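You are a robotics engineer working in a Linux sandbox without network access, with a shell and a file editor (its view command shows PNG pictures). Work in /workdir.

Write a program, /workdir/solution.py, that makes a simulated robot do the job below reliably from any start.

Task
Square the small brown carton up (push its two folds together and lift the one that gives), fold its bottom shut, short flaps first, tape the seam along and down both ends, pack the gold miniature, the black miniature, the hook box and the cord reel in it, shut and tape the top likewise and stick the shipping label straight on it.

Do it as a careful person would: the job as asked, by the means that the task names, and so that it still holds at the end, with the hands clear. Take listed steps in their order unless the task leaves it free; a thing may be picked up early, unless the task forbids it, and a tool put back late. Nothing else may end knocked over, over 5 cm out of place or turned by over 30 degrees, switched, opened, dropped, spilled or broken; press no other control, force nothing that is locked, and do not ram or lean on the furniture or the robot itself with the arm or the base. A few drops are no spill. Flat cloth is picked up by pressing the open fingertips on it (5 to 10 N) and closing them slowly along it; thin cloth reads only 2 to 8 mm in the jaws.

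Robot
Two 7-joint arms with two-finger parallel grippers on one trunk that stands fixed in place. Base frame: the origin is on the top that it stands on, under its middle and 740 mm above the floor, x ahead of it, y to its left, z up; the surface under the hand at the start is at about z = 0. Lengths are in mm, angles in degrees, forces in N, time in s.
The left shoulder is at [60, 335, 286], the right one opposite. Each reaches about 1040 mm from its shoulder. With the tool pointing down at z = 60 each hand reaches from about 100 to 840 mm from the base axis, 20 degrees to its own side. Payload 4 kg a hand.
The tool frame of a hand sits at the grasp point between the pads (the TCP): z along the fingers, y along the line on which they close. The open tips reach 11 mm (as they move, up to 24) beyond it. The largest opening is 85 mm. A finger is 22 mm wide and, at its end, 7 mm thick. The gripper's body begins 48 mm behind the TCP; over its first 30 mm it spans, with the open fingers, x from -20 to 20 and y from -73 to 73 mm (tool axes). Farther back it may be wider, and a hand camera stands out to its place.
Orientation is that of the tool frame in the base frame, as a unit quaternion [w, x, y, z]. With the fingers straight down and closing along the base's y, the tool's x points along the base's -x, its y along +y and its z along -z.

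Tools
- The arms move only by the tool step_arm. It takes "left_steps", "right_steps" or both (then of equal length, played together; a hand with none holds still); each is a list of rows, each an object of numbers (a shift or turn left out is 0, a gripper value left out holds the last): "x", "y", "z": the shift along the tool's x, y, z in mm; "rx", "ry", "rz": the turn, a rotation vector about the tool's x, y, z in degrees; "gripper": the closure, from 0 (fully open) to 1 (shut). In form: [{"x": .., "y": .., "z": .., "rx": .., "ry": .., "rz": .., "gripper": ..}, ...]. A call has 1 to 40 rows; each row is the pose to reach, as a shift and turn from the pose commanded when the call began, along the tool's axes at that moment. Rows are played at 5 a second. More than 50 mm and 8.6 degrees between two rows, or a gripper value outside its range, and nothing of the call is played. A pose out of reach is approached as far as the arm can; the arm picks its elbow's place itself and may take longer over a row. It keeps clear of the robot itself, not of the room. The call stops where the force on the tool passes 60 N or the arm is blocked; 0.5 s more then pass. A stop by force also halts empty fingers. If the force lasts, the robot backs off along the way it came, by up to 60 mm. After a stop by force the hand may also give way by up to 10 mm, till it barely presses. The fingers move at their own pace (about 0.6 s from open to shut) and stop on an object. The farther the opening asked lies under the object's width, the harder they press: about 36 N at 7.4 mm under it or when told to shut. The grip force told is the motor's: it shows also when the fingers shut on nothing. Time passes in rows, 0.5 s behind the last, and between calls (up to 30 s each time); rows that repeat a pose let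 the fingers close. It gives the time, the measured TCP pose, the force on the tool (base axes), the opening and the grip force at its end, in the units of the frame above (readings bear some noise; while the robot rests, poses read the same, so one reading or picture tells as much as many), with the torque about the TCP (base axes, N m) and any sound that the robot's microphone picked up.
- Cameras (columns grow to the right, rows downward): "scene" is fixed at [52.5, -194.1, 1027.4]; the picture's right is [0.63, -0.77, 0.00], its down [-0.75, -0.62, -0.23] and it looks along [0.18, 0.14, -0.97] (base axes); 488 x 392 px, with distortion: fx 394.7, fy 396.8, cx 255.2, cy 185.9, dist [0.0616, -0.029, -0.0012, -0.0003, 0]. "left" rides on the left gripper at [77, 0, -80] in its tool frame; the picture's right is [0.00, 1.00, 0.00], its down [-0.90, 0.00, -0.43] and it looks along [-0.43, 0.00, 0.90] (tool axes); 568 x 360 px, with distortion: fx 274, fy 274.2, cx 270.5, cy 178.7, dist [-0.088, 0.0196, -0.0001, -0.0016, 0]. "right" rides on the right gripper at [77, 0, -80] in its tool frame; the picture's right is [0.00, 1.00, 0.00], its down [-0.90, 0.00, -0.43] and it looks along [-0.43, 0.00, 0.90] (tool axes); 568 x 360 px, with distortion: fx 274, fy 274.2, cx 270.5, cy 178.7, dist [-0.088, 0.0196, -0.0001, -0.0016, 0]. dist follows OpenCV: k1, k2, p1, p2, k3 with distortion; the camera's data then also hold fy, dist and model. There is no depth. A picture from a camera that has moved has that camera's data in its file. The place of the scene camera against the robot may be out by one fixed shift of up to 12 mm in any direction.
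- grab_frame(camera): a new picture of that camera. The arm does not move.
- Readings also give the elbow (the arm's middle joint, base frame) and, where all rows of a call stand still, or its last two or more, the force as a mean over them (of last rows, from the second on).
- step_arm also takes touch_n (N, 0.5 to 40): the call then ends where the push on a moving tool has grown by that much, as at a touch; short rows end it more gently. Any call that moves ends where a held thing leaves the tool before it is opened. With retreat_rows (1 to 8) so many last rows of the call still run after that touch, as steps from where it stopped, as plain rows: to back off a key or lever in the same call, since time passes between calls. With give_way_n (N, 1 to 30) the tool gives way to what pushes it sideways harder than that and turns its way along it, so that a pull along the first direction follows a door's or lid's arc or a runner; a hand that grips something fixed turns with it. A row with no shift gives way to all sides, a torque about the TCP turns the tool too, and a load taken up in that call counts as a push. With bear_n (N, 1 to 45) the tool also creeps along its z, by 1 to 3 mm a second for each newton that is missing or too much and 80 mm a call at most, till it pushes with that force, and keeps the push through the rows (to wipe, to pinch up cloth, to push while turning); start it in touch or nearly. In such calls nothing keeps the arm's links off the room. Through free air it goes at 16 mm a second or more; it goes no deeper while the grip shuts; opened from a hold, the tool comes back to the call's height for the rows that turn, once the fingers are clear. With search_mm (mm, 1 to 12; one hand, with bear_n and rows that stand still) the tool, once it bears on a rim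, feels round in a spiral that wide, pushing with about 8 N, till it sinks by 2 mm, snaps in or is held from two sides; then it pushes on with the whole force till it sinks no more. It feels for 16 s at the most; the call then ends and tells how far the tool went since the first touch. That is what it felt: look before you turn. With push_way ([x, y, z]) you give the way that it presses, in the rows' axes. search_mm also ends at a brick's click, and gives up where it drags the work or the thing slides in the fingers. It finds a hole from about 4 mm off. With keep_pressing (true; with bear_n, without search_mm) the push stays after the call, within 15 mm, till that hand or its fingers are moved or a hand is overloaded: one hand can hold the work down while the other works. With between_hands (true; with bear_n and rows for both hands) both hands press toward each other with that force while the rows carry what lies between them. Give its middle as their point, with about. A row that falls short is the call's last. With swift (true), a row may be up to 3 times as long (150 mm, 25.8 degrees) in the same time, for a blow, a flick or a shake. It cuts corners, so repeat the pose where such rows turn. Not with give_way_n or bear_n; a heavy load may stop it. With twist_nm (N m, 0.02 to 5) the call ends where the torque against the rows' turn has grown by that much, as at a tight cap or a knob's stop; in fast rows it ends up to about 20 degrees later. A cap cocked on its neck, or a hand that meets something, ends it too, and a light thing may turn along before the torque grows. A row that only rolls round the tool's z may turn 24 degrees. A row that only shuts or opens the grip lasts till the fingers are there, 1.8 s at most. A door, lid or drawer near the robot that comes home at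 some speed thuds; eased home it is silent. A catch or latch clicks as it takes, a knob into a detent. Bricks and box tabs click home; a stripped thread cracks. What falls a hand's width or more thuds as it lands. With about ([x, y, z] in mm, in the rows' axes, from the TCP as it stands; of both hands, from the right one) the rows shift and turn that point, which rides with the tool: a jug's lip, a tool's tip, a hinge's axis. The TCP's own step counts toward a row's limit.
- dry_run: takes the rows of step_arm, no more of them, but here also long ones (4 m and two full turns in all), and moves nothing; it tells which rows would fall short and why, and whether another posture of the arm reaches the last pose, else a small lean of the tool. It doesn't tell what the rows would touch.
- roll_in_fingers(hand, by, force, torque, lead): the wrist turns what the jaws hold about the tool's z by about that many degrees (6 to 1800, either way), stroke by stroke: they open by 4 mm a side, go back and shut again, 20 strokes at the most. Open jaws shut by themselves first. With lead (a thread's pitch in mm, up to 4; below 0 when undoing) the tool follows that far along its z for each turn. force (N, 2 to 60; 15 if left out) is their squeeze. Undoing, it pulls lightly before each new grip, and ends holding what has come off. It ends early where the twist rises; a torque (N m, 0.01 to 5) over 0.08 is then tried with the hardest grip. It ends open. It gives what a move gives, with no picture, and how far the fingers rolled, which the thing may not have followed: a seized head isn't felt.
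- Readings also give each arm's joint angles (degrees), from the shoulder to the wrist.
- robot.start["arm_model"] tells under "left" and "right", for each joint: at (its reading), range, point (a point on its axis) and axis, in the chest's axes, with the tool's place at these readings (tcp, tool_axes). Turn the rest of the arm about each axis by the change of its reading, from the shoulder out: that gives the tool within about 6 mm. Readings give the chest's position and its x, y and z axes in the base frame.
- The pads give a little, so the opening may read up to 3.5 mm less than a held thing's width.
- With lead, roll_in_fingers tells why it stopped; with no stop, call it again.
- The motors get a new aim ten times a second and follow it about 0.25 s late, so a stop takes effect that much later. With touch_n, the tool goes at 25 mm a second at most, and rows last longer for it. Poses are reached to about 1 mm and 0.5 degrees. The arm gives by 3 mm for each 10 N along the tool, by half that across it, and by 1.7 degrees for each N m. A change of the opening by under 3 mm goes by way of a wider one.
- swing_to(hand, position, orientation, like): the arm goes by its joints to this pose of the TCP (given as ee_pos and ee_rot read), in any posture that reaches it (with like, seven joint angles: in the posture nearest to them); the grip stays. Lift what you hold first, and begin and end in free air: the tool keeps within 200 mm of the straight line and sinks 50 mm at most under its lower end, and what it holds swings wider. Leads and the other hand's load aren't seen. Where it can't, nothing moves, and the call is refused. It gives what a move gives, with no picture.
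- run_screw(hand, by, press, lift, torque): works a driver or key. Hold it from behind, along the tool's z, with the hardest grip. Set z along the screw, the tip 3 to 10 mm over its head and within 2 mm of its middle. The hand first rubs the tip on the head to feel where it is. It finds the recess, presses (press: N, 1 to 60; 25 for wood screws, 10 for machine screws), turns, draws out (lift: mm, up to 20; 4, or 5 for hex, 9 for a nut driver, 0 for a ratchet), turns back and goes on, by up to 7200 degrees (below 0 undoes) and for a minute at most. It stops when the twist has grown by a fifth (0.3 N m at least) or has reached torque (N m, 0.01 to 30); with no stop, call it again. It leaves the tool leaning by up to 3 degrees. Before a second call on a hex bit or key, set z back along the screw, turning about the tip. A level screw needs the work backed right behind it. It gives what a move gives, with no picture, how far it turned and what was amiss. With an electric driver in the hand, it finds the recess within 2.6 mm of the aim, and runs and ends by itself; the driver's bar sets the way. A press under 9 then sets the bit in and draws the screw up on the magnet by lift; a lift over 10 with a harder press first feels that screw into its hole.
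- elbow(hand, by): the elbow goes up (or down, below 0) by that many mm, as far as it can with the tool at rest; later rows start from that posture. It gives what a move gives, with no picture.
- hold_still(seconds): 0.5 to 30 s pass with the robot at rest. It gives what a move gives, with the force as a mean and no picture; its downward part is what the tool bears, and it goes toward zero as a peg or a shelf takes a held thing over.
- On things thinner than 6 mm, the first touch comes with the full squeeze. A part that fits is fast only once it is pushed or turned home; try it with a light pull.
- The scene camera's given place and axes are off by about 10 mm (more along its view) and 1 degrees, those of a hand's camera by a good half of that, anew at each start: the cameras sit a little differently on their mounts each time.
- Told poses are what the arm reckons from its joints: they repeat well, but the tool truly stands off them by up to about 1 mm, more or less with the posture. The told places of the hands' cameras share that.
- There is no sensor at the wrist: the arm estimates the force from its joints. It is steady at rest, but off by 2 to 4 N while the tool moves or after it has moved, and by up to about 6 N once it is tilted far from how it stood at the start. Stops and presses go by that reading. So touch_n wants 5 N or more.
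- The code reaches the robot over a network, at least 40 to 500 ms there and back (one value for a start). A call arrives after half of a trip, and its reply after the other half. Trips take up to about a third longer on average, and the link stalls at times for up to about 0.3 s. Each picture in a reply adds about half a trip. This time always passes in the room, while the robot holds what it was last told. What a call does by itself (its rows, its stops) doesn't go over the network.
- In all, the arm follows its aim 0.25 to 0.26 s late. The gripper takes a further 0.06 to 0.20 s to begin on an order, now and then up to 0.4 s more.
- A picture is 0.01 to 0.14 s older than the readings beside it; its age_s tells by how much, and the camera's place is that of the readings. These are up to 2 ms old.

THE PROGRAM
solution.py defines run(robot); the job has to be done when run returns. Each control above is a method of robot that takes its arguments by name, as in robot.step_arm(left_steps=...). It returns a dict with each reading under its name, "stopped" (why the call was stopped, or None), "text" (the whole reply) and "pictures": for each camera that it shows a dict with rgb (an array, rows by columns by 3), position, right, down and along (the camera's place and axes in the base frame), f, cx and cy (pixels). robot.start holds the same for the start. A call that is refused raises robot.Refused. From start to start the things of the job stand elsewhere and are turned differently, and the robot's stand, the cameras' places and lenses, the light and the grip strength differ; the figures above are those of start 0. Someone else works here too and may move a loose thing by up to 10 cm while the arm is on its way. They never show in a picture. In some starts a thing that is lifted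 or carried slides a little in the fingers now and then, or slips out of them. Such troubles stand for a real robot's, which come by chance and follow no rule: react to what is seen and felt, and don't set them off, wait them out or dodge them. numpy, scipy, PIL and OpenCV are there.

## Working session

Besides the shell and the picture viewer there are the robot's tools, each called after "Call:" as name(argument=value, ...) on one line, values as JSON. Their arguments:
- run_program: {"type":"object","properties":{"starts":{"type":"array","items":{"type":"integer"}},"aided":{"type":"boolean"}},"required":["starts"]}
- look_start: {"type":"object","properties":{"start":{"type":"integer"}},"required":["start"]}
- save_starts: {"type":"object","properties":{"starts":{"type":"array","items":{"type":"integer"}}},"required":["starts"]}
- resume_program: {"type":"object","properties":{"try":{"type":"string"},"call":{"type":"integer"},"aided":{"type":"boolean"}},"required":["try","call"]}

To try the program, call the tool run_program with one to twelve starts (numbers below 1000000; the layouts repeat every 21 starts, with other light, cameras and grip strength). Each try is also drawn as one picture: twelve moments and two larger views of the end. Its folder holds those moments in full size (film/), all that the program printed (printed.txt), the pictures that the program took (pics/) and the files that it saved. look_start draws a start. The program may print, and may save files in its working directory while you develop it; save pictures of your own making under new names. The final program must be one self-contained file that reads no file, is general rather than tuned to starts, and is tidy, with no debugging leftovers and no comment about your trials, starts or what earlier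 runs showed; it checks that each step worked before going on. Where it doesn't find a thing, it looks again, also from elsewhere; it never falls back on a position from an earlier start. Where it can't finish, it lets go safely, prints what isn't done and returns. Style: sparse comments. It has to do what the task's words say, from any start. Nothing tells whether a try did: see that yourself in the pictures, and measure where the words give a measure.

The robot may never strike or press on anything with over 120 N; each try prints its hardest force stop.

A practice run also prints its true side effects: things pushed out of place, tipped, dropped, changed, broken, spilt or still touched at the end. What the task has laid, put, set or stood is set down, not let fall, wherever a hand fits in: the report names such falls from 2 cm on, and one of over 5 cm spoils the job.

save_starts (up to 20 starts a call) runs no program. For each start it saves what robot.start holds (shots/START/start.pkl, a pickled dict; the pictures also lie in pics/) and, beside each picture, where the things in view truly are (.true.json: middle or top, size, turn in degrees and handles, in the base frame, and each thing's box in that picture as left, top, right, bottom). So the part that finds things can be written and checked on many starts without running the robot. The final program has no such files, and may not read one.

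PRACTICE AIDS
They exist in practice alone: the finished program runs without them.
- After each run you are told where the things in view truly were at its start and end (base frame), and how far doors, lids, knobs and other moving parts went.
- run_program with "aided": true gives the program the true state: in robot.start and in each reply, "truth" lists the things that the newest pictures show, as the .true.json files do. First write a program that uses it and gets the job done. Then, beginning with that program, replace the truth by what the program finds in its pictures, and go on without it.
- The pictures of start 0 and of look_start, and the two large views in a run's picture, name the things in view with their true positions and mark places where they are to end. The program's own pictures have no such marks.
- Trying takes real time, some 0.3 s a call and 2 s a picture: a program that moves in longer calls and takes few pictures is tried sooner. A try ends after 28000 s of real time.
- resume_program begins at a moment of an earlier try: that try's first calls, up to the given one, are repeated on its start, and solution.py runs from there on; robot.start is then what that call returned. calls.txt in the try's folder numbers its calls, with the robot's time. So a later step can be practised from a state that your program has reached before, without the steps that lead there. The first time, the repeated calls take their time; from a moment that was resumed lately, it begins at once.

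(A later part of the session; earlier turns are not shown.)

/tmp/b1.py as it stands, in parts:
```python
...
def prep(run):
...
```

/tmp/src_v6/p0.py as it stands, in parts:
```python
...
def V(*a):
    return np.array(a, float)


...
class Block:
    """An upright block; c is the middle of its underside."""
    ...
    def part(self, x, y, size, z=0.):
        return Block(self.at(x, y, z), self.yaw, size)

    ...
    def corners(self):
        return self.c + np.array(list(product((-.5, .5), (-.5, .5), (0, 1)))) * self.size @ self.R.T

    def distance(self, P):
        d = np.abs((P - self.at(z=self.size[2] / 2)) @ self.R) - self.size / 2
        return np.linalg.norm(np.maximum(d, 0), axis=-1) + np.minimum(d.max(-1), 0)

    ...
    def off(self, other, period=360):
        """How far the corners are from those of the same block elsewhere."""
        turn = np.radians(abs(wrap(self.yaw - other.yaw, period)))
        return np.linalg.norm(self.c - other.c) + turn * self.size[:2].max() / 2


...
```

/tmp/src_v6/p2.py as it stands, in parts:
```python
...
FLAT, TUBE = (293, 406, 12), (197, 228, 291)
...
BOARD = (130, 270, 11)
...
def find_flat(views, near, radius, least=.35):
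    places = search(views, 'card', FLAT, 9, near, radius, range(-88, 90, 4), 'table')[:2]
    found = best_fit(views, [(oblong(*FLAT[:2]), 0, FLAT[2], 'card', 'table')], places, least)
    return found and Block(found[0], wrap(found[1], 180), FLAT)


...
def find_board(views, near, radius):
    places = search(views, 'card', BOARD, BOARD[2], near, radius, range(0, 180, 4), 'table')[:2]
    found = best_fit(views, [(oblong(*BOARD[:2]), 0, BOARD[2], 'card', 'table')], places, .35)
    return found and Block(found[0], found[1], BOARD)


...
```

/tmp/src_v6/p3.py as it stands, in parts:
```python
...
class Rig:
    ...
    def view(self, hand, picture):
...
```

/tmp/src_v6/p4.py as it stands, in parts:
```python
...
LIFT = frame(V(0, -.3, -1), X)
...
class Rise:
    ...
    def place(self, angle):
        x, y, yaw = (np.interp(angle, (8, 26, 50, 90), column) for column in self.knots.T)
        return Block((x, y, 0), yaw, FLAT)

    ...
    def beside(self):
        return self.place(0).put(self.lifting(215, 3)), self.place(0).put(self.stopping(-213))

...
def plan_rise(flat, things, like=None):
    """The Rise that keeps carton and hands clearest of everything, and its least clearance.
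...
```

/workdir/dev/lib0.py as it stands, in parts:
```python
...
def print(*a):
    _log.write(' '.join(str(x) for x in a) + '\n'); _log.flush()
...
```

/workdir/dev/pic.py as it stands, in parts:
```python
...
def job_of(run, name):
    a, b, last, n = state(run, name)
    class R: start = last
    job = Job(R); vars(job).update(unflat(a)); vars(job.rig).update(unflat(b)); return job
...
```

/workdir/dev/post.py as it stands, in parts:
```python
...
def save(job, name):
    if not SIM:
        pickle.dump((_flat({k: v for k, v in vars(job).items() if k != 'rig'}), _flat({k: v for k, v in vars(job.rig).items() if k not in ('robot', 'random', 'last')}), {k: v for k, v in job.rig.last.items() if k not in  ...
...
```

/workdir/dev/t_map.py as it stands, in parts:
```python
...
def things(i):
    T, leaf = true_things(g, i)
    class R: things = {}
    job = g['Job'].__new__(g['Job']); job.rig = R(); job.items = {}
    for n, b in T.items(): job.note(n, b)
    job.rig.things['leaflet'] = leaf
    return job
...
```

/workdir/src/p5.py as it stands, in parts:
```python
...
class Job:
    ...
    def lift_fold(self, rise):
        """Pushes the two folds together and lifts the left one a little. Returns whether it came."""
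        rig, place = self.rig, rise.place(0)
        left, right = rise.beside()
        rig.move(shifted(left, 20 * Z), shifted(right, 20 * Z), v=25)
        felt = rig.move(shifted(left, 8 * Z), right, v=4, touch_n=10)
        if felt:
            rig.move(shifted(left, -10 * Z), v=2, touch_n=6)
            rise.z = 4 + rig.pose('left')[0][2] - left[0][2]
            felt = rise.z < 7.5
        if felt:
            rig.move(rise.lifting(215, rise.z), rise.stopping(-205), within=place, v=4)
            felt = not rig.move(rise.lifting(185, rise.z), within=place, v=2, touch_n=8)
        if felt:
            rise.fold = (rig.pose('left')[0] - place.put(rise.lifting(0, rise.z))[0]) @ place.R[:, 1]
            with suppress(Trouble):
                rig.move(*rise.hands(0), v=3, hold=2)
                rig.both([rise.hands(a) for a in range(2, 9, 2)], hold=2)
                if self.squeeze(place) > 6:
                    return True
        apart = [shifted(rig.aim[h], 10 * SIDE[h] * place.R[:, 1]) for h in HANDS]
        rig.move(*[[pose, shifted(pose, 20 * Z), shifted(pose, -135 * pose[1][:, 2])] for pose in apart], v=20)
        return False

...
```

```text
truly, at the end (base frame, mm): small brown carton middle [129.0, -100.0, 52.0], turned 88.0 degrees; shipping label middle [177.0, -103.0, 105.0], turned 178.0 degrees; small brown carton left top flap middle [222.0, -164.0, 99.0], turned to 89.8 degrees (shut 90.0, open 0.0); small brown carton left wall middle [222.0, -212.0, 52.0], turned to 88.0 degrees (shut 90.0, open 0.0); small brown carton back top flap middle [274.0, -99.0, 103.0], turned to 90.0 degrees (shut 90.0, open 0.0); small brown carton front top flap middle [177.0, -102.0, 103.0], turned to 90.1 degrees (shut 90.0, open 0.0); label feeder middle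 [349.0, -320.0, 38.0], turned -99.0 degrees; small brown carton back wall middle [322.0, -100.0, 52.0], turned to 92.0 degrees (shut 90.0, open 0.0); small brown carton right top flap middle [229.0, -37.0, 99.0], turned to 89.8 degrees (shut 90.0, open 0.0); red tape gun middle [179.0, -499.0, 29.0], turned 6.0 degrees; small brown carton right wall middle [230.0, 12.0, 52.0], turned to 88.0 degrees (shut 90.0, open 0.0); order board middle [391.0, 228.0, 6.0], turned -71.0 degrees; carton leaflet middle [578.0, -121.0, 133.0], turned -85.0 degrees
truly, parts that move: small brown carton left top flap turns from 90 (shut) to 0 (open) degrees: 0 at the start, 0 to 93.9 on the way, 89.8 at the end; small brown carton front top flap turns from 90 (shut) to 0 (open) degrees: 0 at the start, -0.4 to 90.3 on the way, 90.1 at the end; small brown carton left wall turns from 90 (shut) to 0 (open) degrees: 2 at the start, 2 to 133.6 on the way, 88 at the end; small brown carton back top flap turns from 90 (shut) to 0 (open) degrees: 0 at the start, -4.3 to 90.2 on the way, 90 at the end; small brown carton back wall turns from 90 (shut) to 0 (open) degrees: 178 at the start, 46.4 to 178 on the way, 92 at the end; small brown carton back bottom flap turns from 90 (shut) to 0 (open) degrees: 0 at the start, -1.1 to 90.3 on the way, 90 at the end; small brown carton left bottom flap turns from 90 (shut) to 0 (open) degrees: 0 at the start, 0 to 93.9 on the way, 89.8 at the end; small brown carton front bottom flap turns from 90 (shut) to 0 (open) degrees: 0 at the start, -5.2 to 90.2 on the way, 90 at the end

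start 149: the program ran to its end; ended at 1039 s after 400 calls; force stops 0; side effects: none; picture: runs/080_start149/film.png
truly, at the start (base frame, mm): small brown carton middle [152.0, -94.0, 2.0], turned -100.0 degrees; gold miniature middle [409.0, 155.0, 51.0], turned -95.0 degrees; small brown carton inside top [108.0, -86.0, 99.0], turned -100.0 degrees; black miniature middle [344.0, 161.0, 51.0], turned -95.0 degrees; hook box middle [197.0, 175.0, 24.0], turned -95.0 degrees; cord reel middle [275.0, 168.0, 30.0], turned -95.0 degrees; shipping label middle [323.0, -306.0, 75.0], turned -92.0 degrees; carton leaflet middle [559.0, -202.0, 133.0], turned -97.0 degrees; label feeder middle [349.0, -307.0, 38.0], turned -92.0 degrees; order board middle [299.0, 165.0, 6.0], turned -95.0 degrees; small brown carton left top flap middle [248.0, -95.0, 9.0], turned to 0.0 degrees (shut 90.0, open 0.0); small brown carton front top flap middle [249.0, -110.0, 2.0], turned to 0.0 degrees (shut 90.0, open 0.0); small brown carton back top flap middle [217.0, -297.0, 12.0], turned to 0.0 degrees (shut 90.0, open 0.0)
truly, at the end (base frame, mm): small brown carton middle [137.0, -100.0, 52.0], turned 88.0 degrees; shipping label middle [185.0, -100.0, 105.0], turned 178.0 degrees; small brown carton left top flap middle [230.0, -164.0, 99.0], turned to 89.8 degrees (shut 90.0, open 0.0); small brown carton left wall middle [230.0, -212.0, 52.0], turned to 88.0 degrees (shut 90.0, open 0.0); small brown carton back top flap middle [282.0, -99.0, 103.0], turned to 90.0 degrees (shut 90.0, open 0.0); small brown carton front top flap middle [185.0, -102.0, 103.0], turned to 90.1 degrees (shut 90.0, open 0.0); label feeder middle [349.0, -307.0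, 38.0], turned -92.0 degrees; small brown carton back wall middle [330.0, -101.0, 52.0], turned to 92.0 degrees (shut 90.0, open 0.0); small brown carton right top flap middle [237.0, -37.0, 99.0], turned to 89.8 degrees (shut 90.0, open 0.0); red tape gun middle [187.0, -490.0, 29.0], turned 10.0 degrees; carton leaflet middle [559.0, -202.0, 133.0], turned -97.0 degrees; small brown carton right wall middle [237.0, 11.0, 52.0], turned to 88.0 degrees (shut 90.0, open 0.0); order board middle [299.0, 165.0, 6.0], turned -95.0 degrees
truly, parts that move: small brown carton left top flap turns from 90 (shut) to 0 (open) degrees: 0 at the start, 0 to 93.4 on the way, 89.8 at the end; small brown carton front top flap turns from 90 (shut) to 0 (open) degrees: 0 at the start, -0.3 to 90.2 on the way, 90.1 at the end; small brown carton back top flap turns from 90 (shut) to 0 (open) degrees: 0 at the start, -4.3 to 90.3 on the way, 90 at the end; small brown carton back wall turns from 90 (shut) to 0 (open) degrees: 178 at the start, 45.6 to 178 on the way, 92 at the end; small brown carton back bottom flap turns from 90 (shut) to 0 (open) degrees: 0 at the start, -1.1 to 90.2 on the way, 90 at the end; small brown carton left wall turns from 90 (shut) to 0 (open) degrees: 2 at the start, 2 to 134.4 on the way, 88 at the end; small brown carton left bottom flap turns from 90 (shut) to 0 (open) degrees: 0 at the start, -0.3 to 93.9 on the way, 89.8 at the end; small brown carton right top flap turns from 90 (shut) to 0 (open) degrees: -0 at the start, -0 to 93.8 on the way, 89.8 at the end

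start 151: the program ran to its end; ended at 274 s after 118 calls; force stops 0; side effects: none; picture: runs/080_start151/film.png
truly, at the start (base frame, mm): gold miniature middle [329.0, 290.0, 51.0], turned -14.0 degrees; small brown carton inside top [112.0, -97.0, 99.0], turned -93.0 degrees; black miniature middle [314.0, 227.0, 51.0], turned -14.0 degrees; hook box middle [279.0, 83.0, 24.0], turned -14.0 degrees; cord reel middle [298.0, 160.0, 30.0], turned -14.0 degrees; shipping label middle [339.0, -307.0, 75.0], turned -91.0 degrees; carton leaflet middle [583.0, -163.0, 133.0], turned -87.0 degrees; label feeder middle [365.0, -308.0, 38.0], turned -91.0 degrees; order board middle [304.0, 183.0, 6.0], turned -14.0 degrees; small brown carton left top flap middle [252.0, -89.0, 9.0], turned to 0.0 degrees (shut 90.0, open 0.0); blue team shirt middle [654.0, 221.0, 31.0], its own corners (two of the hem, then the upper outer ends) [[686.0, 232.0, 9.0], [660.0, 239.0, 1.0], [596.0, 307.0, 1.0], [681.0, 121.0, 2.0]], the middle of its top edge [610.0, 204.0, 2.0], 21% lying open; small brown carton front top flap middle [255.0, -105.0, 2.0], turned to 0.0 degrees (shut 90.0, open 0.0); small brown carton back top flap middle [246.0, -294.0, 12.0], turned to 0.0 degrees (shut 90.0, open 0.0)
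truly, at the end (base frame, mm): gold miniature middle [329.0, 290.0, 51.0], turned -14.0 degrees; small brown carton inside top [137.0, -48.0, 99.0], turned -97.0 degrees; black miniature middle [314.0, 227.0, 51.0], turned -14.0 degrees; hook box middle [279.0, 83.0, 24.0], turned -14.0 degrees; cord reel middle [298.0, 160.0, 30.0], turned -14.0 degrees; shipping label middle [339.0, -307.0, 75.0], turned -91.0 degrees; label feeder middle [365.0, -308.0, 38.0], turned -91.0 degrees; small brown carton back top flap middle [258.0, -253.0, 12.0], turned to 0.0 degrees (shut 90.0, open 0.0); small brown carton left wall middle [183.0, -38.0, 9.0], turned to 2.0 degrees (shut 90.0, open 0.0); small brown carton left top flap middle [277.0, -49.0, 9.0], turned to 0.0 degrees (shut 90.0, open 0.0); small brown carton front top flap middle [280.0, -64.0, 2.0], turned to 0.1 degrees (shut 90.0, open 0.0); small brown carton back wall middle [160.0, -242.0, 12.0], turned to 178.0 degrees (shut 90.0, open 0.0); small brown carton left bottom flap middle [89.0, -27.0, 9.0], turned to 0.0 degrees (shut 90.0, open 0.0); small brown carton front bottom flap middle [83.0, -42.0, 2.0], turned to 0.0 degrees (shut 90.0, open 0.0); order board middle [304.0, 183.0, 6.0], turned -14.0 degrees; carton leaflet middle [583.0, -163.0, 133.0], turned -87.0 degrees
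truly, parts that move: small brown carton left top flap turns from 90 (shut) to 0 (open) degrees: 0 at the start, 0 to 0 on the way, 0 at the end; small brown carton front top flap turns from 90 (shut) to 0 (open) degrees: 0 at the start, 0 to 0.1 on the way, 0.1 at the end; small brown carton back top flap turns from 90 (shut) to 0 (open) degrees: 0 at the start, 0 to 0 on the way, 0 at the end; small brown carton back wall turns from 90 (shut) to 0 (open) degrees: 178 at the start, 178 to 178 on the way, 178 at the end; small brown carton back bottom flap turns from 90 (shut) to 0 (open) degrees: 0 at the start, 0 to 0 on the way, 0 at the end; small brown carton left wall turns from 90 (shut) to 0 (open) degrees: 2 at the start, 2 to 2 on the way, 2 at the end; small brown carton left bottom flap turns from 90 (shut) to 0 (open) degrees: 0 at the start, 0 to 0 on the way, 0 at the end; small brown carton right top flap turns from 90 (shut) to 0 (open) degrees: -0 at the start, -0 to -0 on the way, 0 at the end
Stopped: the carton's fold didn't rise. Not done: square the carton up, set it ready, shut and tape the bottom, turn it over, pack it, shut and tape the top, stick the label on.
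```

```bash
cd /workdir; awk '{printf "%s:%s:%s ", $1,$2,substr($4,1,4)}' runs/080_start151/calls.txt; echo; ls runs/080_start151/pics/*.png | xargs -n1 basename | tr '\n' ' '; cat dev/pic.py; cat /tmp/b1.py
python3 - <<'E'
from PIL import Image
import glob
runs=[171,158,154,140,141,142,143,144,146,148,149]
W,H=426,270
sheet=Image.new('RGB',(W*4,H*3))
for i,r in enumerate(runs):
    f=sorted(glob.glob(f'/workdir/runs/080_start{r}/pics/*_right.png'))[-1]
    sheet.paste(Image.open(f).resize((W,H)),(W*(i%4),H*(i//4)))
sheet.save('/tmp/ends080.png')
E
```

```text
1:0.9:step 2:8.4:swin 3:18.5:swin 4:18.8:grab 5:21.1:swin 6:23.3:swin 7:23.5:grab 8:29.4:swin 9:35.1:swin 10:35.3:grab 11:37.8:swin 12:38.1:grab 13:42.4:swin 14:44.8:swin 15:45.0:grab 16:48.7:swin 17:52.1:swin 18:52.4:grab 19:57.2:swin 20:61.8:swin 21:66.4:swin 22:66.6:grab 23:69.7:swin 24:69.9:grab 25:72.5:swin 26:74.8:swin 27:75.1:grab 28:87.1:swin 29:89.8:swin 30:92.5:swin 31:95.2:swin 32:96.4:step 33:96.6:grab 34:97.0:grab 35:99.0:step 36:101.1:step 37:105.1:step 38:107.8:swin 39:108.0:grab 40:110.0:swin 41:110.3:grab 42:112.3:swin 43:114.9:swin 44:116.1:step 45:116.3:grab 46:116.7:grab 47:118.7:step 48:120.9:step 49:124.0:step 50:126.7:swin 51:127.0:grab 52:129.0:swin 53:129.3:grab 54:134.6:swin 55:138.3:swin 56:141.9:swin 57:143.9:step 58:144.1:grab 59:144.5:grab 60:146.8:step 61:148.5:step 62:149.9:step 63:152.3:step 64:156.0:swin 65:157.8:step 66:158.0:grab 67:160.6:swin 68:162.7:step 69:163.0:grab 70:174.6:swin 71:177.1:swin 72:178.9:step 73:179.1:grab 74:179.6:grab 75:182.3:step 76:184.8:step 77:186.1:step 78:188.5:step 79:192.4:swin 80:194.1:step 81:194.4:grab 82:197.0:swin 83:199.4:step 84:199.6:grab 85:210.5:swin 86:212.9:swin 87:214.9:step 88:215.2:grab 89:215.6:grab 90:217.6:step 91:219.3:step 92:220.7:step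 93:223.2:step 94:226.9:swin 95:228.7:step 96:228.9:grab 97:231.6:swin 98:233.7:step 99:234.0:grab 100:245.1:swin 101:247.5:swin 102:249.3:step 103:249.5:grab 104:249.9:grab 105:251.9:step 106:253.7:step 107:254.9:step 108:257.4:step 109:261.2:swin 110:262.9:step 111:263.2:grab 112:265.8:swin 113:267.9:step 114:268.2:grab 115:269.8:step 116:271.3:step 117:272.7:step 118:274.3:step 
000_left.png 000_right.png 000_scene.png 006_left.png 009_left.png 015_left.png 017_left.png 021_right.png 025_right.png 031_right.png 033_right.png 037_right.png 045_left.png 046_right.png 053_left.png 055_right.png 060_left.png 061_right.png 068_left.png 070_right.png 077_left.png 078_right.png 087_left.png 090_right.png 095_left.png 096_right.png 104_left.png 108_right.png 113_left.png 114_right.png 122_left.png 125_right.png 130_left.png 131_right.png 139_left.png 142_right.png import sys, json, glob, os, time, pickle; sys.path.insert(0, "/workdir/dev")
exec(open('/workdir/dev/data.py').read())
exec(''.join(open(f'/workdir/src/{p}.py').read() for p in ('p3', 'p4', 'p5')))
def state(run, name='*'):
    fs = sorted(glob.glob(f'/workdir/runs/{run}*/state_{name}_*.pkl'), key=lambda f: int(f.split('_')[-1][:-4]))
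    return pickle.load(open(fs[-1], 'rb'))
def pics(run, pat='t'): return sorted(glob.glob(f'/workdir/runs/{run}*/pics/*{pat}.png'))
def view(f, st, width=85):
    v = load(f, st[1]['mounts']); v.hidden[:] = 0
    b = placed(hand_balls(width)[:19], *v.tool); b[:, 3] += 4; v.hide(np.vstack([b, MAST + (0, 0, 0, 4)] + [c + (0, 0, 0, 7) for c in COLUMNS.values()]))
    v.sort_colours(st[1]['table'][v.hand]); return v
def unflat(x):
    if isinstance(x, tuple) and len(x) == 4 and isinstance(x[0], str) and x[0] == 'Block': return Block(*x[1:])
    if isinstance(x, dict): return {k: unflat(v) for k, v in x.items()}
    return [unflat(v) for v in x] if isinstance(x, list) else x
def job_of(run, name):
    a, b, last, n = state(run, name)
    class R: start = last
    job = Job(R); vars(job).update(unflat(a)); vars(job.rig).update(unflat(b)); return job
def pics_until(run, n):
    d = glob.glob(f'/workdir/runs/{run}*')[0]; k = sum(1 for l in open(d + '/log.txt') if ' picture ' in l and 'scene' not in l and int(l.split()[0]) <= n)
    return [x for x in sorted(glob.glob(d + '/pics/*t.png')) if not os.path.basename(x).startswith('000')][:k]
exec(open('/workdir/dev/pic.py').read())
def prep(run):
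    d=glob.glob(f'/workdir/runs/{run}*')[0]
    if os.path.exists(d+'/prep.pkl'): return pickle.load(open(d+'/prep.pkl','rb'))
    m={h:np.zeros(6) for h in HANDS}
    fs=sorted(glob.glob(d+'/pics/*t.png'))[:10]
    vs=[load(f,m) for f in fs]; calibrate(vs,list(m.values()))
    st=(None,dict(mounts=m,table={h:table_colour([v for v in vs if v.hand==h]) for h in HANDS}))
    pickle.dump(st,open(d+'/prep.pkl','wb')); return st
```

View /workdir/runs/080_start151/film.png

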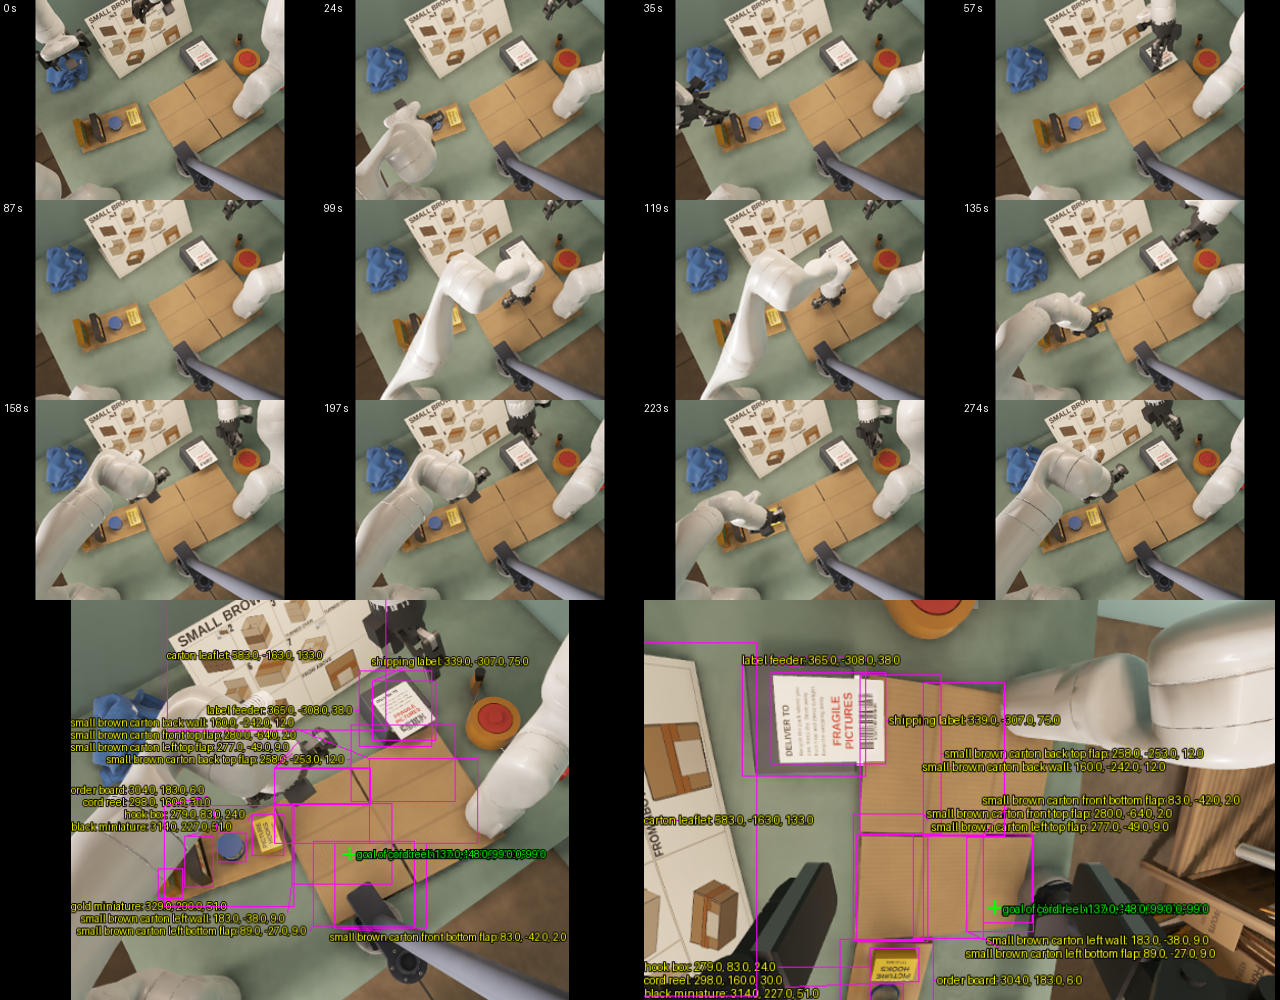

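View /tmp/ends080.png

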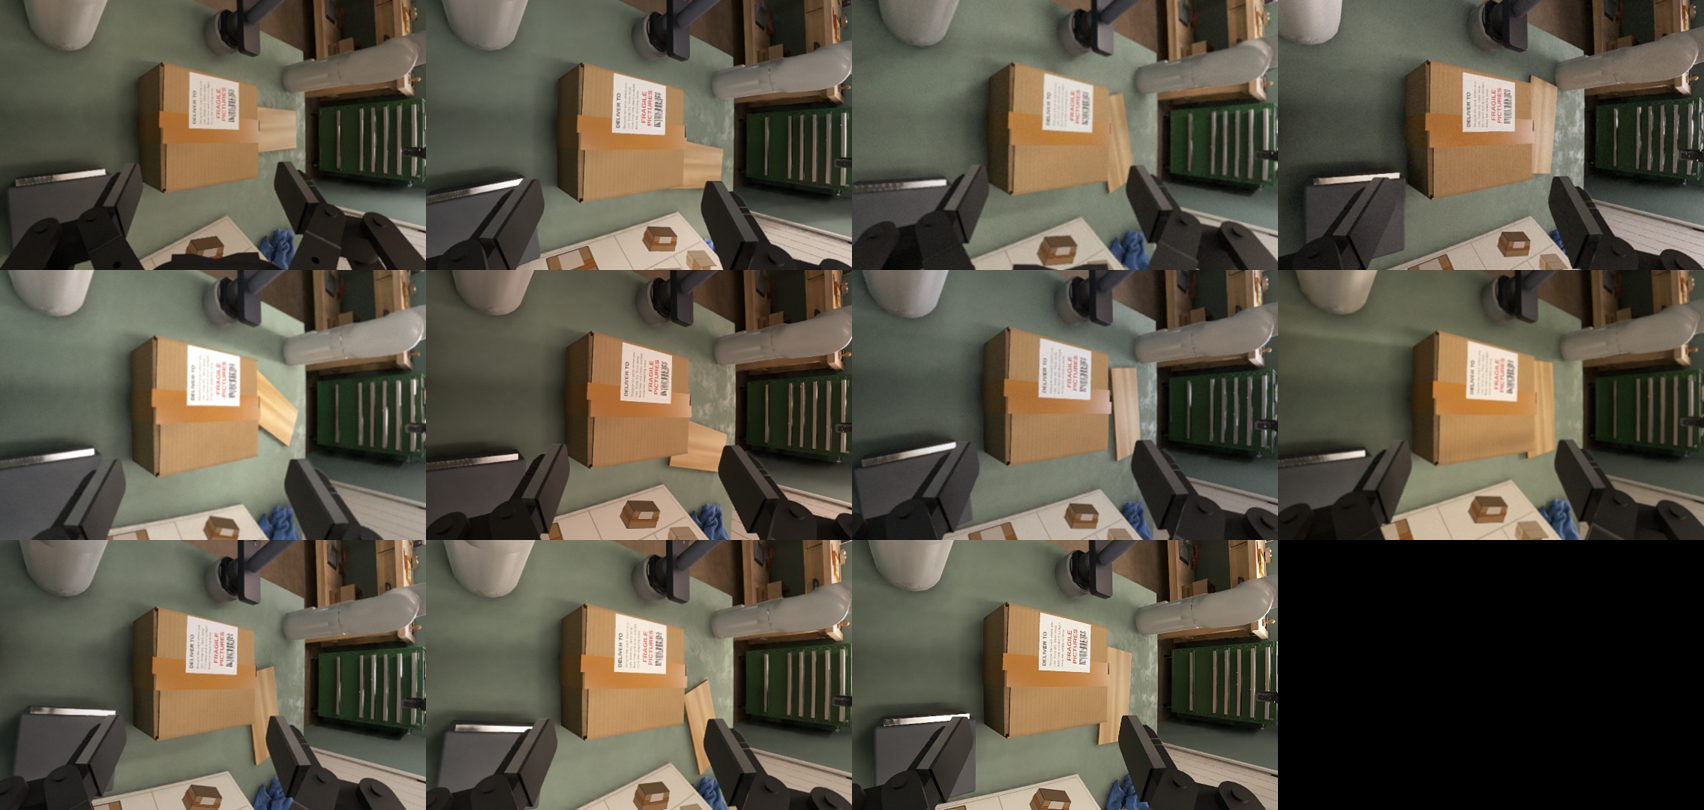

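```bash
cd /workdir && sed -n '/^def hand_balls/,/^def /p' src/p*.py; grep -n "^BOARD\|^FLAT" src/p*.py; cat > /tmp/e9.py <<'E'
exec(open('/tmp/b1.py').read())
np.set_printoptions(precision=1,suppress=True,linewidth=200)
st=prep('080_start151')
fs=sorted(glob.glob('/workdir/runs/080_start151/pics/*t.png'))
vs=[view(f,st) for f in fs[:10]]
left=[v for v in vs if v.hand=='left']
b=find_board(left,V(300,190),90); print('board',b.c,b.yaw,b.size,b.corners()[:4])
tb=Block((304,183,0),-14,BOARD); print('true',tb.corners()[:,:2])
for n in ('077','095','113','130'):
    v=view([f for f in fs if n+'_left' in f][0],st,45); p,R=v.tool
    q=p+135*R[:,2]; tip=q+R@V(0,22.5*np.sign(LIFT[1,1]),21)
    print(n,'tip',tip,'to seen',b.distance(tip),'to true',tb.distance(tip), 'corners',[(tip+R@V(x,7*np.sign(LIFT[1,1]),0)).round() for x in (-11,11)],[tb.distance(tip+R@V(x,7*np.sign(LIFT[1,1]),0)).round() for x in (-11,11)])
for a,c in (('068','070'),('087','090')):
    fl=find_flat([view([f for f in fs if k in f][0],st) for k in (a+'_left',c+'_right')],V(170,-140),120); print(fl.c,fl.yaw)
E
OMP_NUM_THREADS=1 timeout 100 python3 /tmp/e9.py
```

```text
def hand_balls(width):
    """The hand as balls (x, y, z, radius) in the tool frame; the first twelve are the fingertips."""
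    r, k = reach(width), 43 + .12 * width
    balls = [(x, s * (width / 2 + 4), r - d, 5.5) for d in (5, 18, 32) for s in (-1, 1) for x in (-6, 6)]
    balls += [(0, s * (width / 2 + 12), r - 48, 14) for s in (-1, 1)]
    balls += [(0, y * k, -65, 20) for y in (-1, -.5, 0, .5, 1)]
    balls += [(80, 0, -88, 19), (55, 0, -105, 16), (42, 20, -152, 25), (42, -20, -152, 25)]
    return np.array(balls + [(0, 0, z, 42) for z in (-105, -140, -180, -225, -270)] + [(0, 0, -309, 50)])


def placed(balls, p, R):
src/p2.py:5:FLAT, TUBE = (293, 406, 12), (197, 228, 291)
src/p2.py:8:BOARD = (130, 270, 11)
board [307.7 200.    0. ] 166.48764232770904 [130. 270.  11.] [[402.4 316.1   0. ]
 [402.4 316.1  11. ]
 [339.4  53.6   0. ]
 [339.4  53.6  11. ]]
true [[208.3  67.7]
 [208.3  67.7]
 [273.6 329.7]
 [273.6 329.7]
 [334.4  36.3]
 [334.4  36.3]
 [399.7 298.3]
 [399.7 298.3]]
077 tip [205.2  60.9   3.3] to seen 24.327438470271623 to true 7.50880038345722 corners [array([195.,  69.,   1.]), array([217.,  66.,   1.])] [np.float64(13.0), np.float64(-1.0)]
095 tip [211.2  60.    3.3] to seen 23.6721596265416 to true 6.774569437449486 corners [array([201.,  68.,   1.]), array([223.,  65.,   1.])] [np.float64(7.0), np.float64(-1.0)]
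113 tip [210.3  60.6   2.9] to seen 23.336770481264693 to true 6.447766093504583 corners [array([200.,  68.,   1.]), array([222.,  66.,   1.])] [np.float64(8.0), np.float64(-1.0)]
130 tip [210.3  60.2   3.2] to seen 23.735009300647278 to true 6.845831403327935 corners [array([200.,  68.,   1.]), array([222.,  66.,   1.])] [np.float64(8.0), np.float64(-1.0)]
[ 169.8 -150.2    0. ] -6.275853122888265
[ 169.8 -150.3    0. ] -6.330727064041724
```

```bash
cd /workdir && grep -n "'board'" src/p*.py | cut -c1-150; cp -r src /tmp/src_v7; python3 - <<'E'
s=open('src/p5.py').read()
old='''            felt = rise.z < 7.5
'''
new='''            felt = rise.z < 7.5
            if not felt:  # the board may reach farther than it looked
                rig.things['board'].append(place.part(rise.left_x, 235, (40, 30, BOARD[2])))
'''
assert s.count(old)==1
open('src/p5.py','w').write(s.replace(old,new))
E
cat > /tmp/e10.py <<'E'
exec(open('/workdir/dev/pic.py').read())
np.set_printoptions(precision=1,suppress=True,linewidth=200)
from multiprocessing import Pool
def one(lx):
    job=job_of('071_start109','1'); th=job.rig.things
    th['board']=[Block((307.7,200,0),166.5,BOARD)]; tb=Block((304,183,0),-14,BOARD)
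    flat=Block((169.8,-150.2,0),-6.3,FLAT)
    th['board'].append(flat.part(lx,235,(40,30,BOARD[2])))
    r,room=plan_rise(flat,th); out=[lx,'plan',r.knots.ravel(),r.left_x,room,'off',r.place(0).off(flat)]
    if r.place(0).off(flat)<25:
        n,left=plan_rise(flat,th,r); out+=['like',n.left_x,left]
        if left>min(room-2,9): r=n; out+=['taken']
    p,R,_=r.beside()[0]; tip=p+R@V(0,22.5*np.sign(LIFT[1,1]),21)
    print(*out,'true gap',min(tb.distance(tip+R@V(x,7*np.sign(LIFT[1,1]),0)) for x in (-11,0,11)),flush=True)
Pool(2).map(one,[12,18],1)
E
OMP_NUM_THREADS=1 timeout 100 python3 /tmp/e10.py
```

```text
src/p5.py:106:        self.note('board', self.seek('board', find_board, 'left', middle, 90, left))
src/p5.py:567:        return min([block_gap(near, b) for b in self.obstacles(name, 'board') + ROOM]
src/p5.py:589:        blocks = self.obstacles(name, *['board'] * int(item.c[2] > 3)) + FEET
src/p5.py:684:        others = self.obstacles('board', 'carton') + packed + FEET + [FAR_EDGE]
18 plan [ 158.7 -150.9   -6.4  221.2  -68.2  -25.2  233.1  -48.9  -24.8  250.8 -161.4   -9.9] 25.375979255375867 11.330091939212565 off 11.54134747922555 like 18.988692880464164 10.988916834578674 taken true gap -0.9885648010355821
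12 plan [ 163.8 -148.3   -6.2  205.1 -105.4  -25.1  231.2  -48.3  -24.1  232.7 -160.3  -11.8] 20.073001422961102 9.33536677442703 off 6.742143059615677 like 19.56421705814567 9.218329611134578 taken true gap -0.9885648010355821
```

```bash
cd /workdir && sed -i 's/(40,30,BOARD\[2\])/(40,30,36)/; s/Pool(2).map(one,\[12,18\],1)/Pool(2).map(one,[12,18,25,5],1)/' /tmp/e10.py && OMP_NUM_THREADS=1 timeout 120 python3 /tmp/e10.py; sed -n '/^def find_board/,/^def /p' src/p2.py
```

```text
18 plan [ 147.1 -172.7    2.5  209.7  -92.5  -25.   223.1  -57.3  -21.2  228.6 -158.9  -12.2] 32.955569392435805 6.769403615255499 off 63.258550140801276 true gap 31.94760991825248
12 plan [ 151.5 -173.1    0.9  197.2 -120.   -23.4  209.7 -108.4  -27.9  181.2 -155.4  -19.6] 16.27021641331896 5.008127481033373 off 54.89508355643327 true gap 37.98571961328436
25 plan [ 150.7 -170.6    1.3  202.5 -109.   -23.9  223.8  -57.5  -22.5  209.6 -155.8  -14.3] 30.187584891319467 8.006809607735299 off 54.853498827937116 true gap 26.58924119683727
5 plan [ 142.  -174.7    1.3  218.5  -58.9  -21.9  221.9  -67.7  -25.1  186.  -158.2  -18. ] 20.58002094747466 4.62966561333846 off 63.86060079394149 true gap 44.41258255040821
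def find_board(views, near, radius):
    places = search(views, 'card', BOARD, BOARD[2], near, radius, range(0, 180, 4), 'table')[:2]
    found = best_fit(views, [(oblong(*BOARD[:2]), 0, BOARD[2], 'card', 'table')], places, .35)
    return found and Block(found[0], found[1], BOARD)


def find_leaflet(points):
```

```bash
cd /workdir && python3 - <<'E'
s=open('src/p5.py').read()
s=s.replace("place.part(rise.left_x, 235, (40, 30, BOARD[2]))","place.part(rise.left_x, 235, (40, 30, 36))")
open('src/p5.py','w').write(s)
E
python3 dev/build.py final && cp solution.py /tmp/solution_081.py && python3 -c "import solution" && rm -rf __pycache__; diff /tmp/solution_080.py solution.py
```

```text
1309a1310,1311
>             if not felt:  # the board may reach farther than it looked
>                 rig.things['board'].append(place.part(rise.left_x, 235, (40, 30, 36)))
```

Call:
run_program(starts=[151,172,152,153,155,156,157,159,160,161,162])

```text
start 151: the program ran to its end; ended at 1268 s after 461 calls; force stops 0; side effects: none; picture: runs/081_start151/film.png
truly, at the start (base frame, mm): gold miniature middle [329.0, 290.0, 51.0], turned -14.0 degrees; small brown carton inside top [112.0, -97.0, 99.0], turned -93.0 degrees; black miniature middle [314.0, 227.0, 51.0], turned -14.0 degrees; hook box middle [279.0, 83.0, 24.0], turned -14.0 degrees; cord reel middle [298.0, 160.0, 30.0], turned -14.0 degrees; shipping label middle [339.0, -307.0, 75.0], turned -91.0 degrees; carton leaflet middle [583.0, -163.0, 133.0], turned -87.0 degrees; label feeder middle [365.0, -308.0, 38.0], turned -91.0 degrees; order board middle [304.0, 183.0, 6.0], turned -14.0 degrees; small brown carton left top flap middle [252.0, -89.0, 9.0], turned to 0.0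 degrees (shut 90.0, open 0.0); blue team shirt middle [654.0, 221.0, 31.0], its own corners (two of the hem, then the upper outer ends) [[686.0, 232.0, 9.0], [660.0, 239.0, 1.0], [596.0, 307.0, 1.0], [681.0, 121.0, 2.0]], the middle of its top edge [610.0, 204.0, 2.0], 21% lying open; small brown carton front top flap middle [255.0, -105.0, 2.0], turned to 0.0 degrees (shut 90.0, open 0.0); small brown carton back top flap middle [246.0, -294.0, 12.0], turned to 0.0 degrees (shut 90.0, open 0.0)
truly, at the end (base frame, mm): small brown carton middle [144.0, -100.0, 52.0], turned 88.0 degrees; shipping label middle [194.0, -102.0, 105.0], turned 178.0 degrees; small brown carton left top flap middle [237.0, -164.0, 99.0], turned to 89.8 degrees (shut 90.0, open 0.0); small brown carton left wall middle [237.0, -212.0, 52.0], turned to 88.0 degrees (shut 90.0, open 0.0); small brown carton back top flap middle [290.0, -99.0, 103.0], turned to 90.0 degrees (shut 90.0, open 0.0); small brown carton front top flap middle [192.0, -102.0, 103.0], turned to 90.0 degrees (shut 90.0, open 0.0); label feeder middle [365.0, -308.0, 38.0], turned -91.0 degrees; small brown carton back wall middle [338.0, -100.0, 52.0], turned to 92.0 degrees (shut 90.0, open 0.0); small brown carton right top flap middle [245.0, -37.0, 99.0], turned to 89.8 degrees (shut 90.0, open 0.0); red tape gun middle [179.0, -477.0, 29.0], turned 12.0 degrees; small brown carton right wall middle [245.0, 11.0, 52.0], turned to 88.0 degrees (shut 90.0, open 0.0); carton leaflet middle [583.0, -163.0, 133.0], turned -87.0 degrees; order board middle [304.0, 183.0, 6.0], turned -14.0 degrees
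truly, parts that move: small brown carton left top flap turns from 90 (shut) to 0 (open) degrees: 0 at the start, 0 to 93.8 on the way, 89.8 at the end; small brown carton front top flap turns from 90 (shut) to 0 (open) degrees: 0 at the start, -0.1 to 90.3 on the way, 90 at the end; small brown carton back top flap turns from 90 (shut) to 0 (open) degrees: 0 at the start, -5 to 90.3 on the way, 90 at the end; small brown carton back wall turns from 90 (shut) to 0 (open) degrees: 178 at the start, 46.9 to 178 on the way, 92 at the end; small brown carton back bottom flap turns from 90 (shut) to 0 (open) degrees: 0 at the start, -0.9 to 90.3 on the way, 90 at the end; small brown carton left wall turns from 90 (shut) to 0 (open) degrees: 2 at the start, 2 to 133.1 on the way, 88 at the end; small brown carton left bottom flap turns from 90 (shut) to 0 (open) degrees: 0 at the start, 0 to 94 on the way, 89.8 at the end; small brown carton right top flap turns from 90 (shut) to 0 (open) degrees: -0 at the start, -0 to 94.6 on the way, 89.8 at the end

start 172: the program ran to its end; ended at 1232 s after 394 calls; force stops 0; side effects: none; picture: runs/081_start172/film.png
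truly, at the start (base frame, mm): gold miniature middle [329.0, 290.0, 51.0], turned -14.0 degrees; small brown carton inside top [112.0, -97.0, 99.0], turned -93.0 degrees; black miniature middle [314.0, 227.0, 51.0], turned -14.0 degrees; hook box middle [279.0, 83.0, 24.0], turned -14.0 degrees; cord reel middle [298.0, 160.0, 30.0], turned -14.0 degrees; shipping label middle [339.0, -307.0, 75.0], turned -91.0 degrees; carton leaflet middle [583.0, -163.0, 133.0], turned -87.0 degrees; label feeder middle [365.0, -308.0, 38.0], turned -91.0 degrees; order board middle [304.0, 183.0, 6.0], turned -14.0 degrees; blue team shirt middle [654.0, 221.0, 31.0], its own corners (two of the hem, then the upper outer ends) [[686.0, 232.0, 9.0], [660.0, 239.0, 1.0], [596.0, 307.0, 1.0], [681.0, 121.0, 2.0]], the middle of its top edge [610.0, 204.0, 2.0], 21% lying open; small brown carton back top flap middle [246.0, -294.0, 12.0], turned to 0.0 degrees (shut 90.0, open 0.0); small brown carton left top flap middle [252.0, -89.0, 9.0], turned to 0.0 degrees (shut 90.0, open 0.0); small brown carton front top flap middle [255.0, -105.0, 2.0], turned to 0.0 degrees (shut 90.0, open 0.0); small brown carton back wall middle [147.0, -289.0, 12.0], turned to 178.0 degrees (shut 90.0, open 0.0); small brown carton left wall middle [157.0, -84.0, 9.0], turned to 2.0 degrees (shut 90.0, open 0.0)
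truly, at the end (base frame, mm): small brown carton middle [145.0, -96.0, 52.0], turned 88.0 degrees; shipping label middle [194.0, -99.0, 105.0], turned 178.0 degrees; small brown carton left top flap middle [238.0, -160.0, 99.0], turned to 89.8 degrees (shut 90.0, open 0.0); small brown carton left wall middle [238.0, -208.0, 52.0], turned to 88.0 degrees (shut 90.0, open 0.0); small brown carton back top flap middle [290.0, -95.0, 103.0], turned to 89.9 degrees (shut 90.0, open 0.0); small brown carton front top flap middle [193.0, -98.0, 103.0], turned to 90.0 degrees (shut 90.0, open 0.0); label feeder middle [365.0, -308.0, 38.0], turned -91.0 degrees; small brown carton back wall middle [338.0, -96.0, 52.0], turned to 92.0 degrees (shut 90.0, open 0.0); small brown carton right top flap middle [245.0, -32.0, 99.0], turned to 89.8 degrees (shut 90.0, open 0.0); red tape gun middle [176.0, -477.0, 29.0], turned 12.0 degrees; small brown carton right wall middle [245.0, 16.0, 52.0], turned to 88.0 degrees (shut 90.0, open 0.0); carton leaflet middle [583.0, -163.0, 133.0], turned -87.0 degrees; order board middle [304.0, 184.0, 6.0], turned -14.0 degrees
truly, parts that move: small brown carton back top flap turns from 90 (shut) to 0 (open) degrees: 0 at the start, -5.5 to 90.2 on the way, 89.9 at the end; small brown carton left top flap turns from 90 (shut) to 0 (open) degrees: 0 at the start, 0 to 93.9 on the way, 89.8 at the end; small brown carton front top flap turns from 90 (shut) to 0 (open) degrees: 0 at the start, -0.2 to 90.2 on the way, 90 at the end; small brown carton back wall turns from 90 (shut) to 0 (open) degrees: 178 at the start, 47.8 to 178 on the way, 92 at the end; small brown carton left wall turns from 90 (shut) to 0 (open) degrees: 2 at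 the start, 2 to 132.2 on the way, 88 at the end; small brown carton back bottom flap turns from 90 (shut) to 0 (open) degrees: 0 at the start, -1.1 to 90.2 on the way, 90 at the end; small brown carton left bottom flap turns from 90 (shut) to 0 (open) degrees: 0 at the start, 0 to 94.1 on the way, 89.8 at the end; small brown carton right top flap turns from 90 (shut) to 0 (open) degrees: -0 at the start, -0 to 94.8 on the way, 89.8 at the end

start 152: the program ran to its end; ended at 1034 s after 395 calls; force stops 0; side effects: none; picture: runs/081_start152/film.png
truly, at the start (base frame, mm): gold miniature middle [305.0, 116.0, 51.0], turned -150.0 degrees; small brown carton inside top [70.0, -71.0, 99.0], turned -90.0 degrees; black miniature middle [273.0, 173.0, 51.0], turned -150.0 degrees; hook box middle [200.0, 302.0, 24.0], turned -150.0 degrees; cord reel middle [239.0, 233.0, 30.0], turned -150.0 degrees; shipping label middle [339.0, -346.0, 75.0], turned -90.0 degrees; carton leaflet middle [540.0, -166.0, 133.0], turned -90.0 degrees; label feeder middle [365.0, -346.0, 38.0], turned -90.0 degrees; small brown carton front top flap middle [214.0, -71.0, 2.0], turned to 0.0 degrees (shut 90.0, open 0.0); small brown carton left top flap middle [210.0, -56.0, 9.0], turned to 0.0 degrees (shut 90.0, open 0.0); small brown carton back top flap middle [214.0, -261.0, 12.0], turned to 0.0 degrees (shut 90.0, open 0.0); order board middle [251.0, 212.0, 6.0], turned -150.0 degrees; blue team shirt middle [654.0, 221.0, 31.0], its own corners (two of the hem, then the upper outer ends) [[686.0, 232.0, 9.0], [660.0, 239.0, 1.0], [596.0, 307.0, 1.0], [681.0, 121.0, 2.0]], the middle of its top edge [610.0, 204.0, 2.0], 21% lying open;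 small brown carton left wall middle [115.0, -56.0, 9.0], turned to 2.0 degrees (shut 90.0, open 0.0); small brown carton back wall middle [115.0, -261.0, 12.0], turned to 178.0 degrees (shut 90.0, open 0.0)
truly, at the end (base frame, mm): small brown carton middle [143.0, -98.0, 52.0], turned 88.0 degrees; shipping label middle [192.0, -98.0, 105.0], turned 179.0 degrees; small brown carton left top flap middle [236.0, -162.0, 99.0], turned to 89.8 degrees (shut 90.0, open 0.0); small brown carton left wall middle [237.0, -210.0, 52.0], turned to 88.0 degrees (shut 90.0, open 0.0); small brown carton back top flap middle [289.0, -96.0, 103.0], turned to 90.0 degrees (shut 90.0, open 0.0); small brown carton front top flap middle [191.0, -100.0, 103.0], turned to 90.1 degrees (shut 90.0, open 0.0); label feeder middle [365.0, -346.0, 38.0], turned -90.0 degrees; small brown carton back wall middle [337.0, -98.0, 52.0], turned to 92.0 degrees (shut 90.0, open 0.0); small brown carton right top flap middle [244.0, -34.0, 99.0], turned to 89.8 degrees (shut 90.0, open 0.0); carton leaflet middle [541.0, -166.0, 133.0], turned -90.0 degrees; red tape gun middle [129.0, -478.0, 29.0], turned 5.0 degrees; small brown carton right wall middle [244.0, 14.0, 52.0], turned to 88.0 degrees (shut 90.0, open 0.0); order board middle [251.0, 212.0, 6.0], turned -150.0 degrees
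truly, parts that move: small brown carton front top flap turns from 90 (shut) to 0 (open) degrees: 0 at the start, 0 to 90.3 on the way, 90.1 at the end; small brown carton left top flap turns from 90 (shut) to 0 (open) degrees: 0 at the start, 0 to 94.8 on the way, 89.8 at the end; small brown carton back top flap turns from 90 (shut) to 0 (open) degrees: 0 at the start, -7.2 to 90.2 on the way, 90 at the end; small brown carton left wall turns from 90 (shut) to 0 (open) degrees: 2 at the start, 2 to 133.8 on the way, 88 at the end; small brown carton back wall turns from 90 (shut) to 0 (open) degrees: 178 at the start, 46.2 to 178 on the way, 92 at the end; small brown carton back bottom flap turns from 90 (shut) to 0 (open) degrees: 0 at the start, -1 to 90.3 on the way, 90 at the end; small brown carton right top flap turns from 90 (shut) to 0 (open) degrees: -0 at the start, -0 to 95 on the way, 89.8 at the end; small brown carton right wall turns from 90 (shut) to 0 (open) degrees: 2 at the start, 2 to 133.8 on the way, 88 at the end

start 153: the program ran to its end; ended at 1063 s after 410 calls; force stops 0; side effects: none; picture: runs/081_start153/film.png
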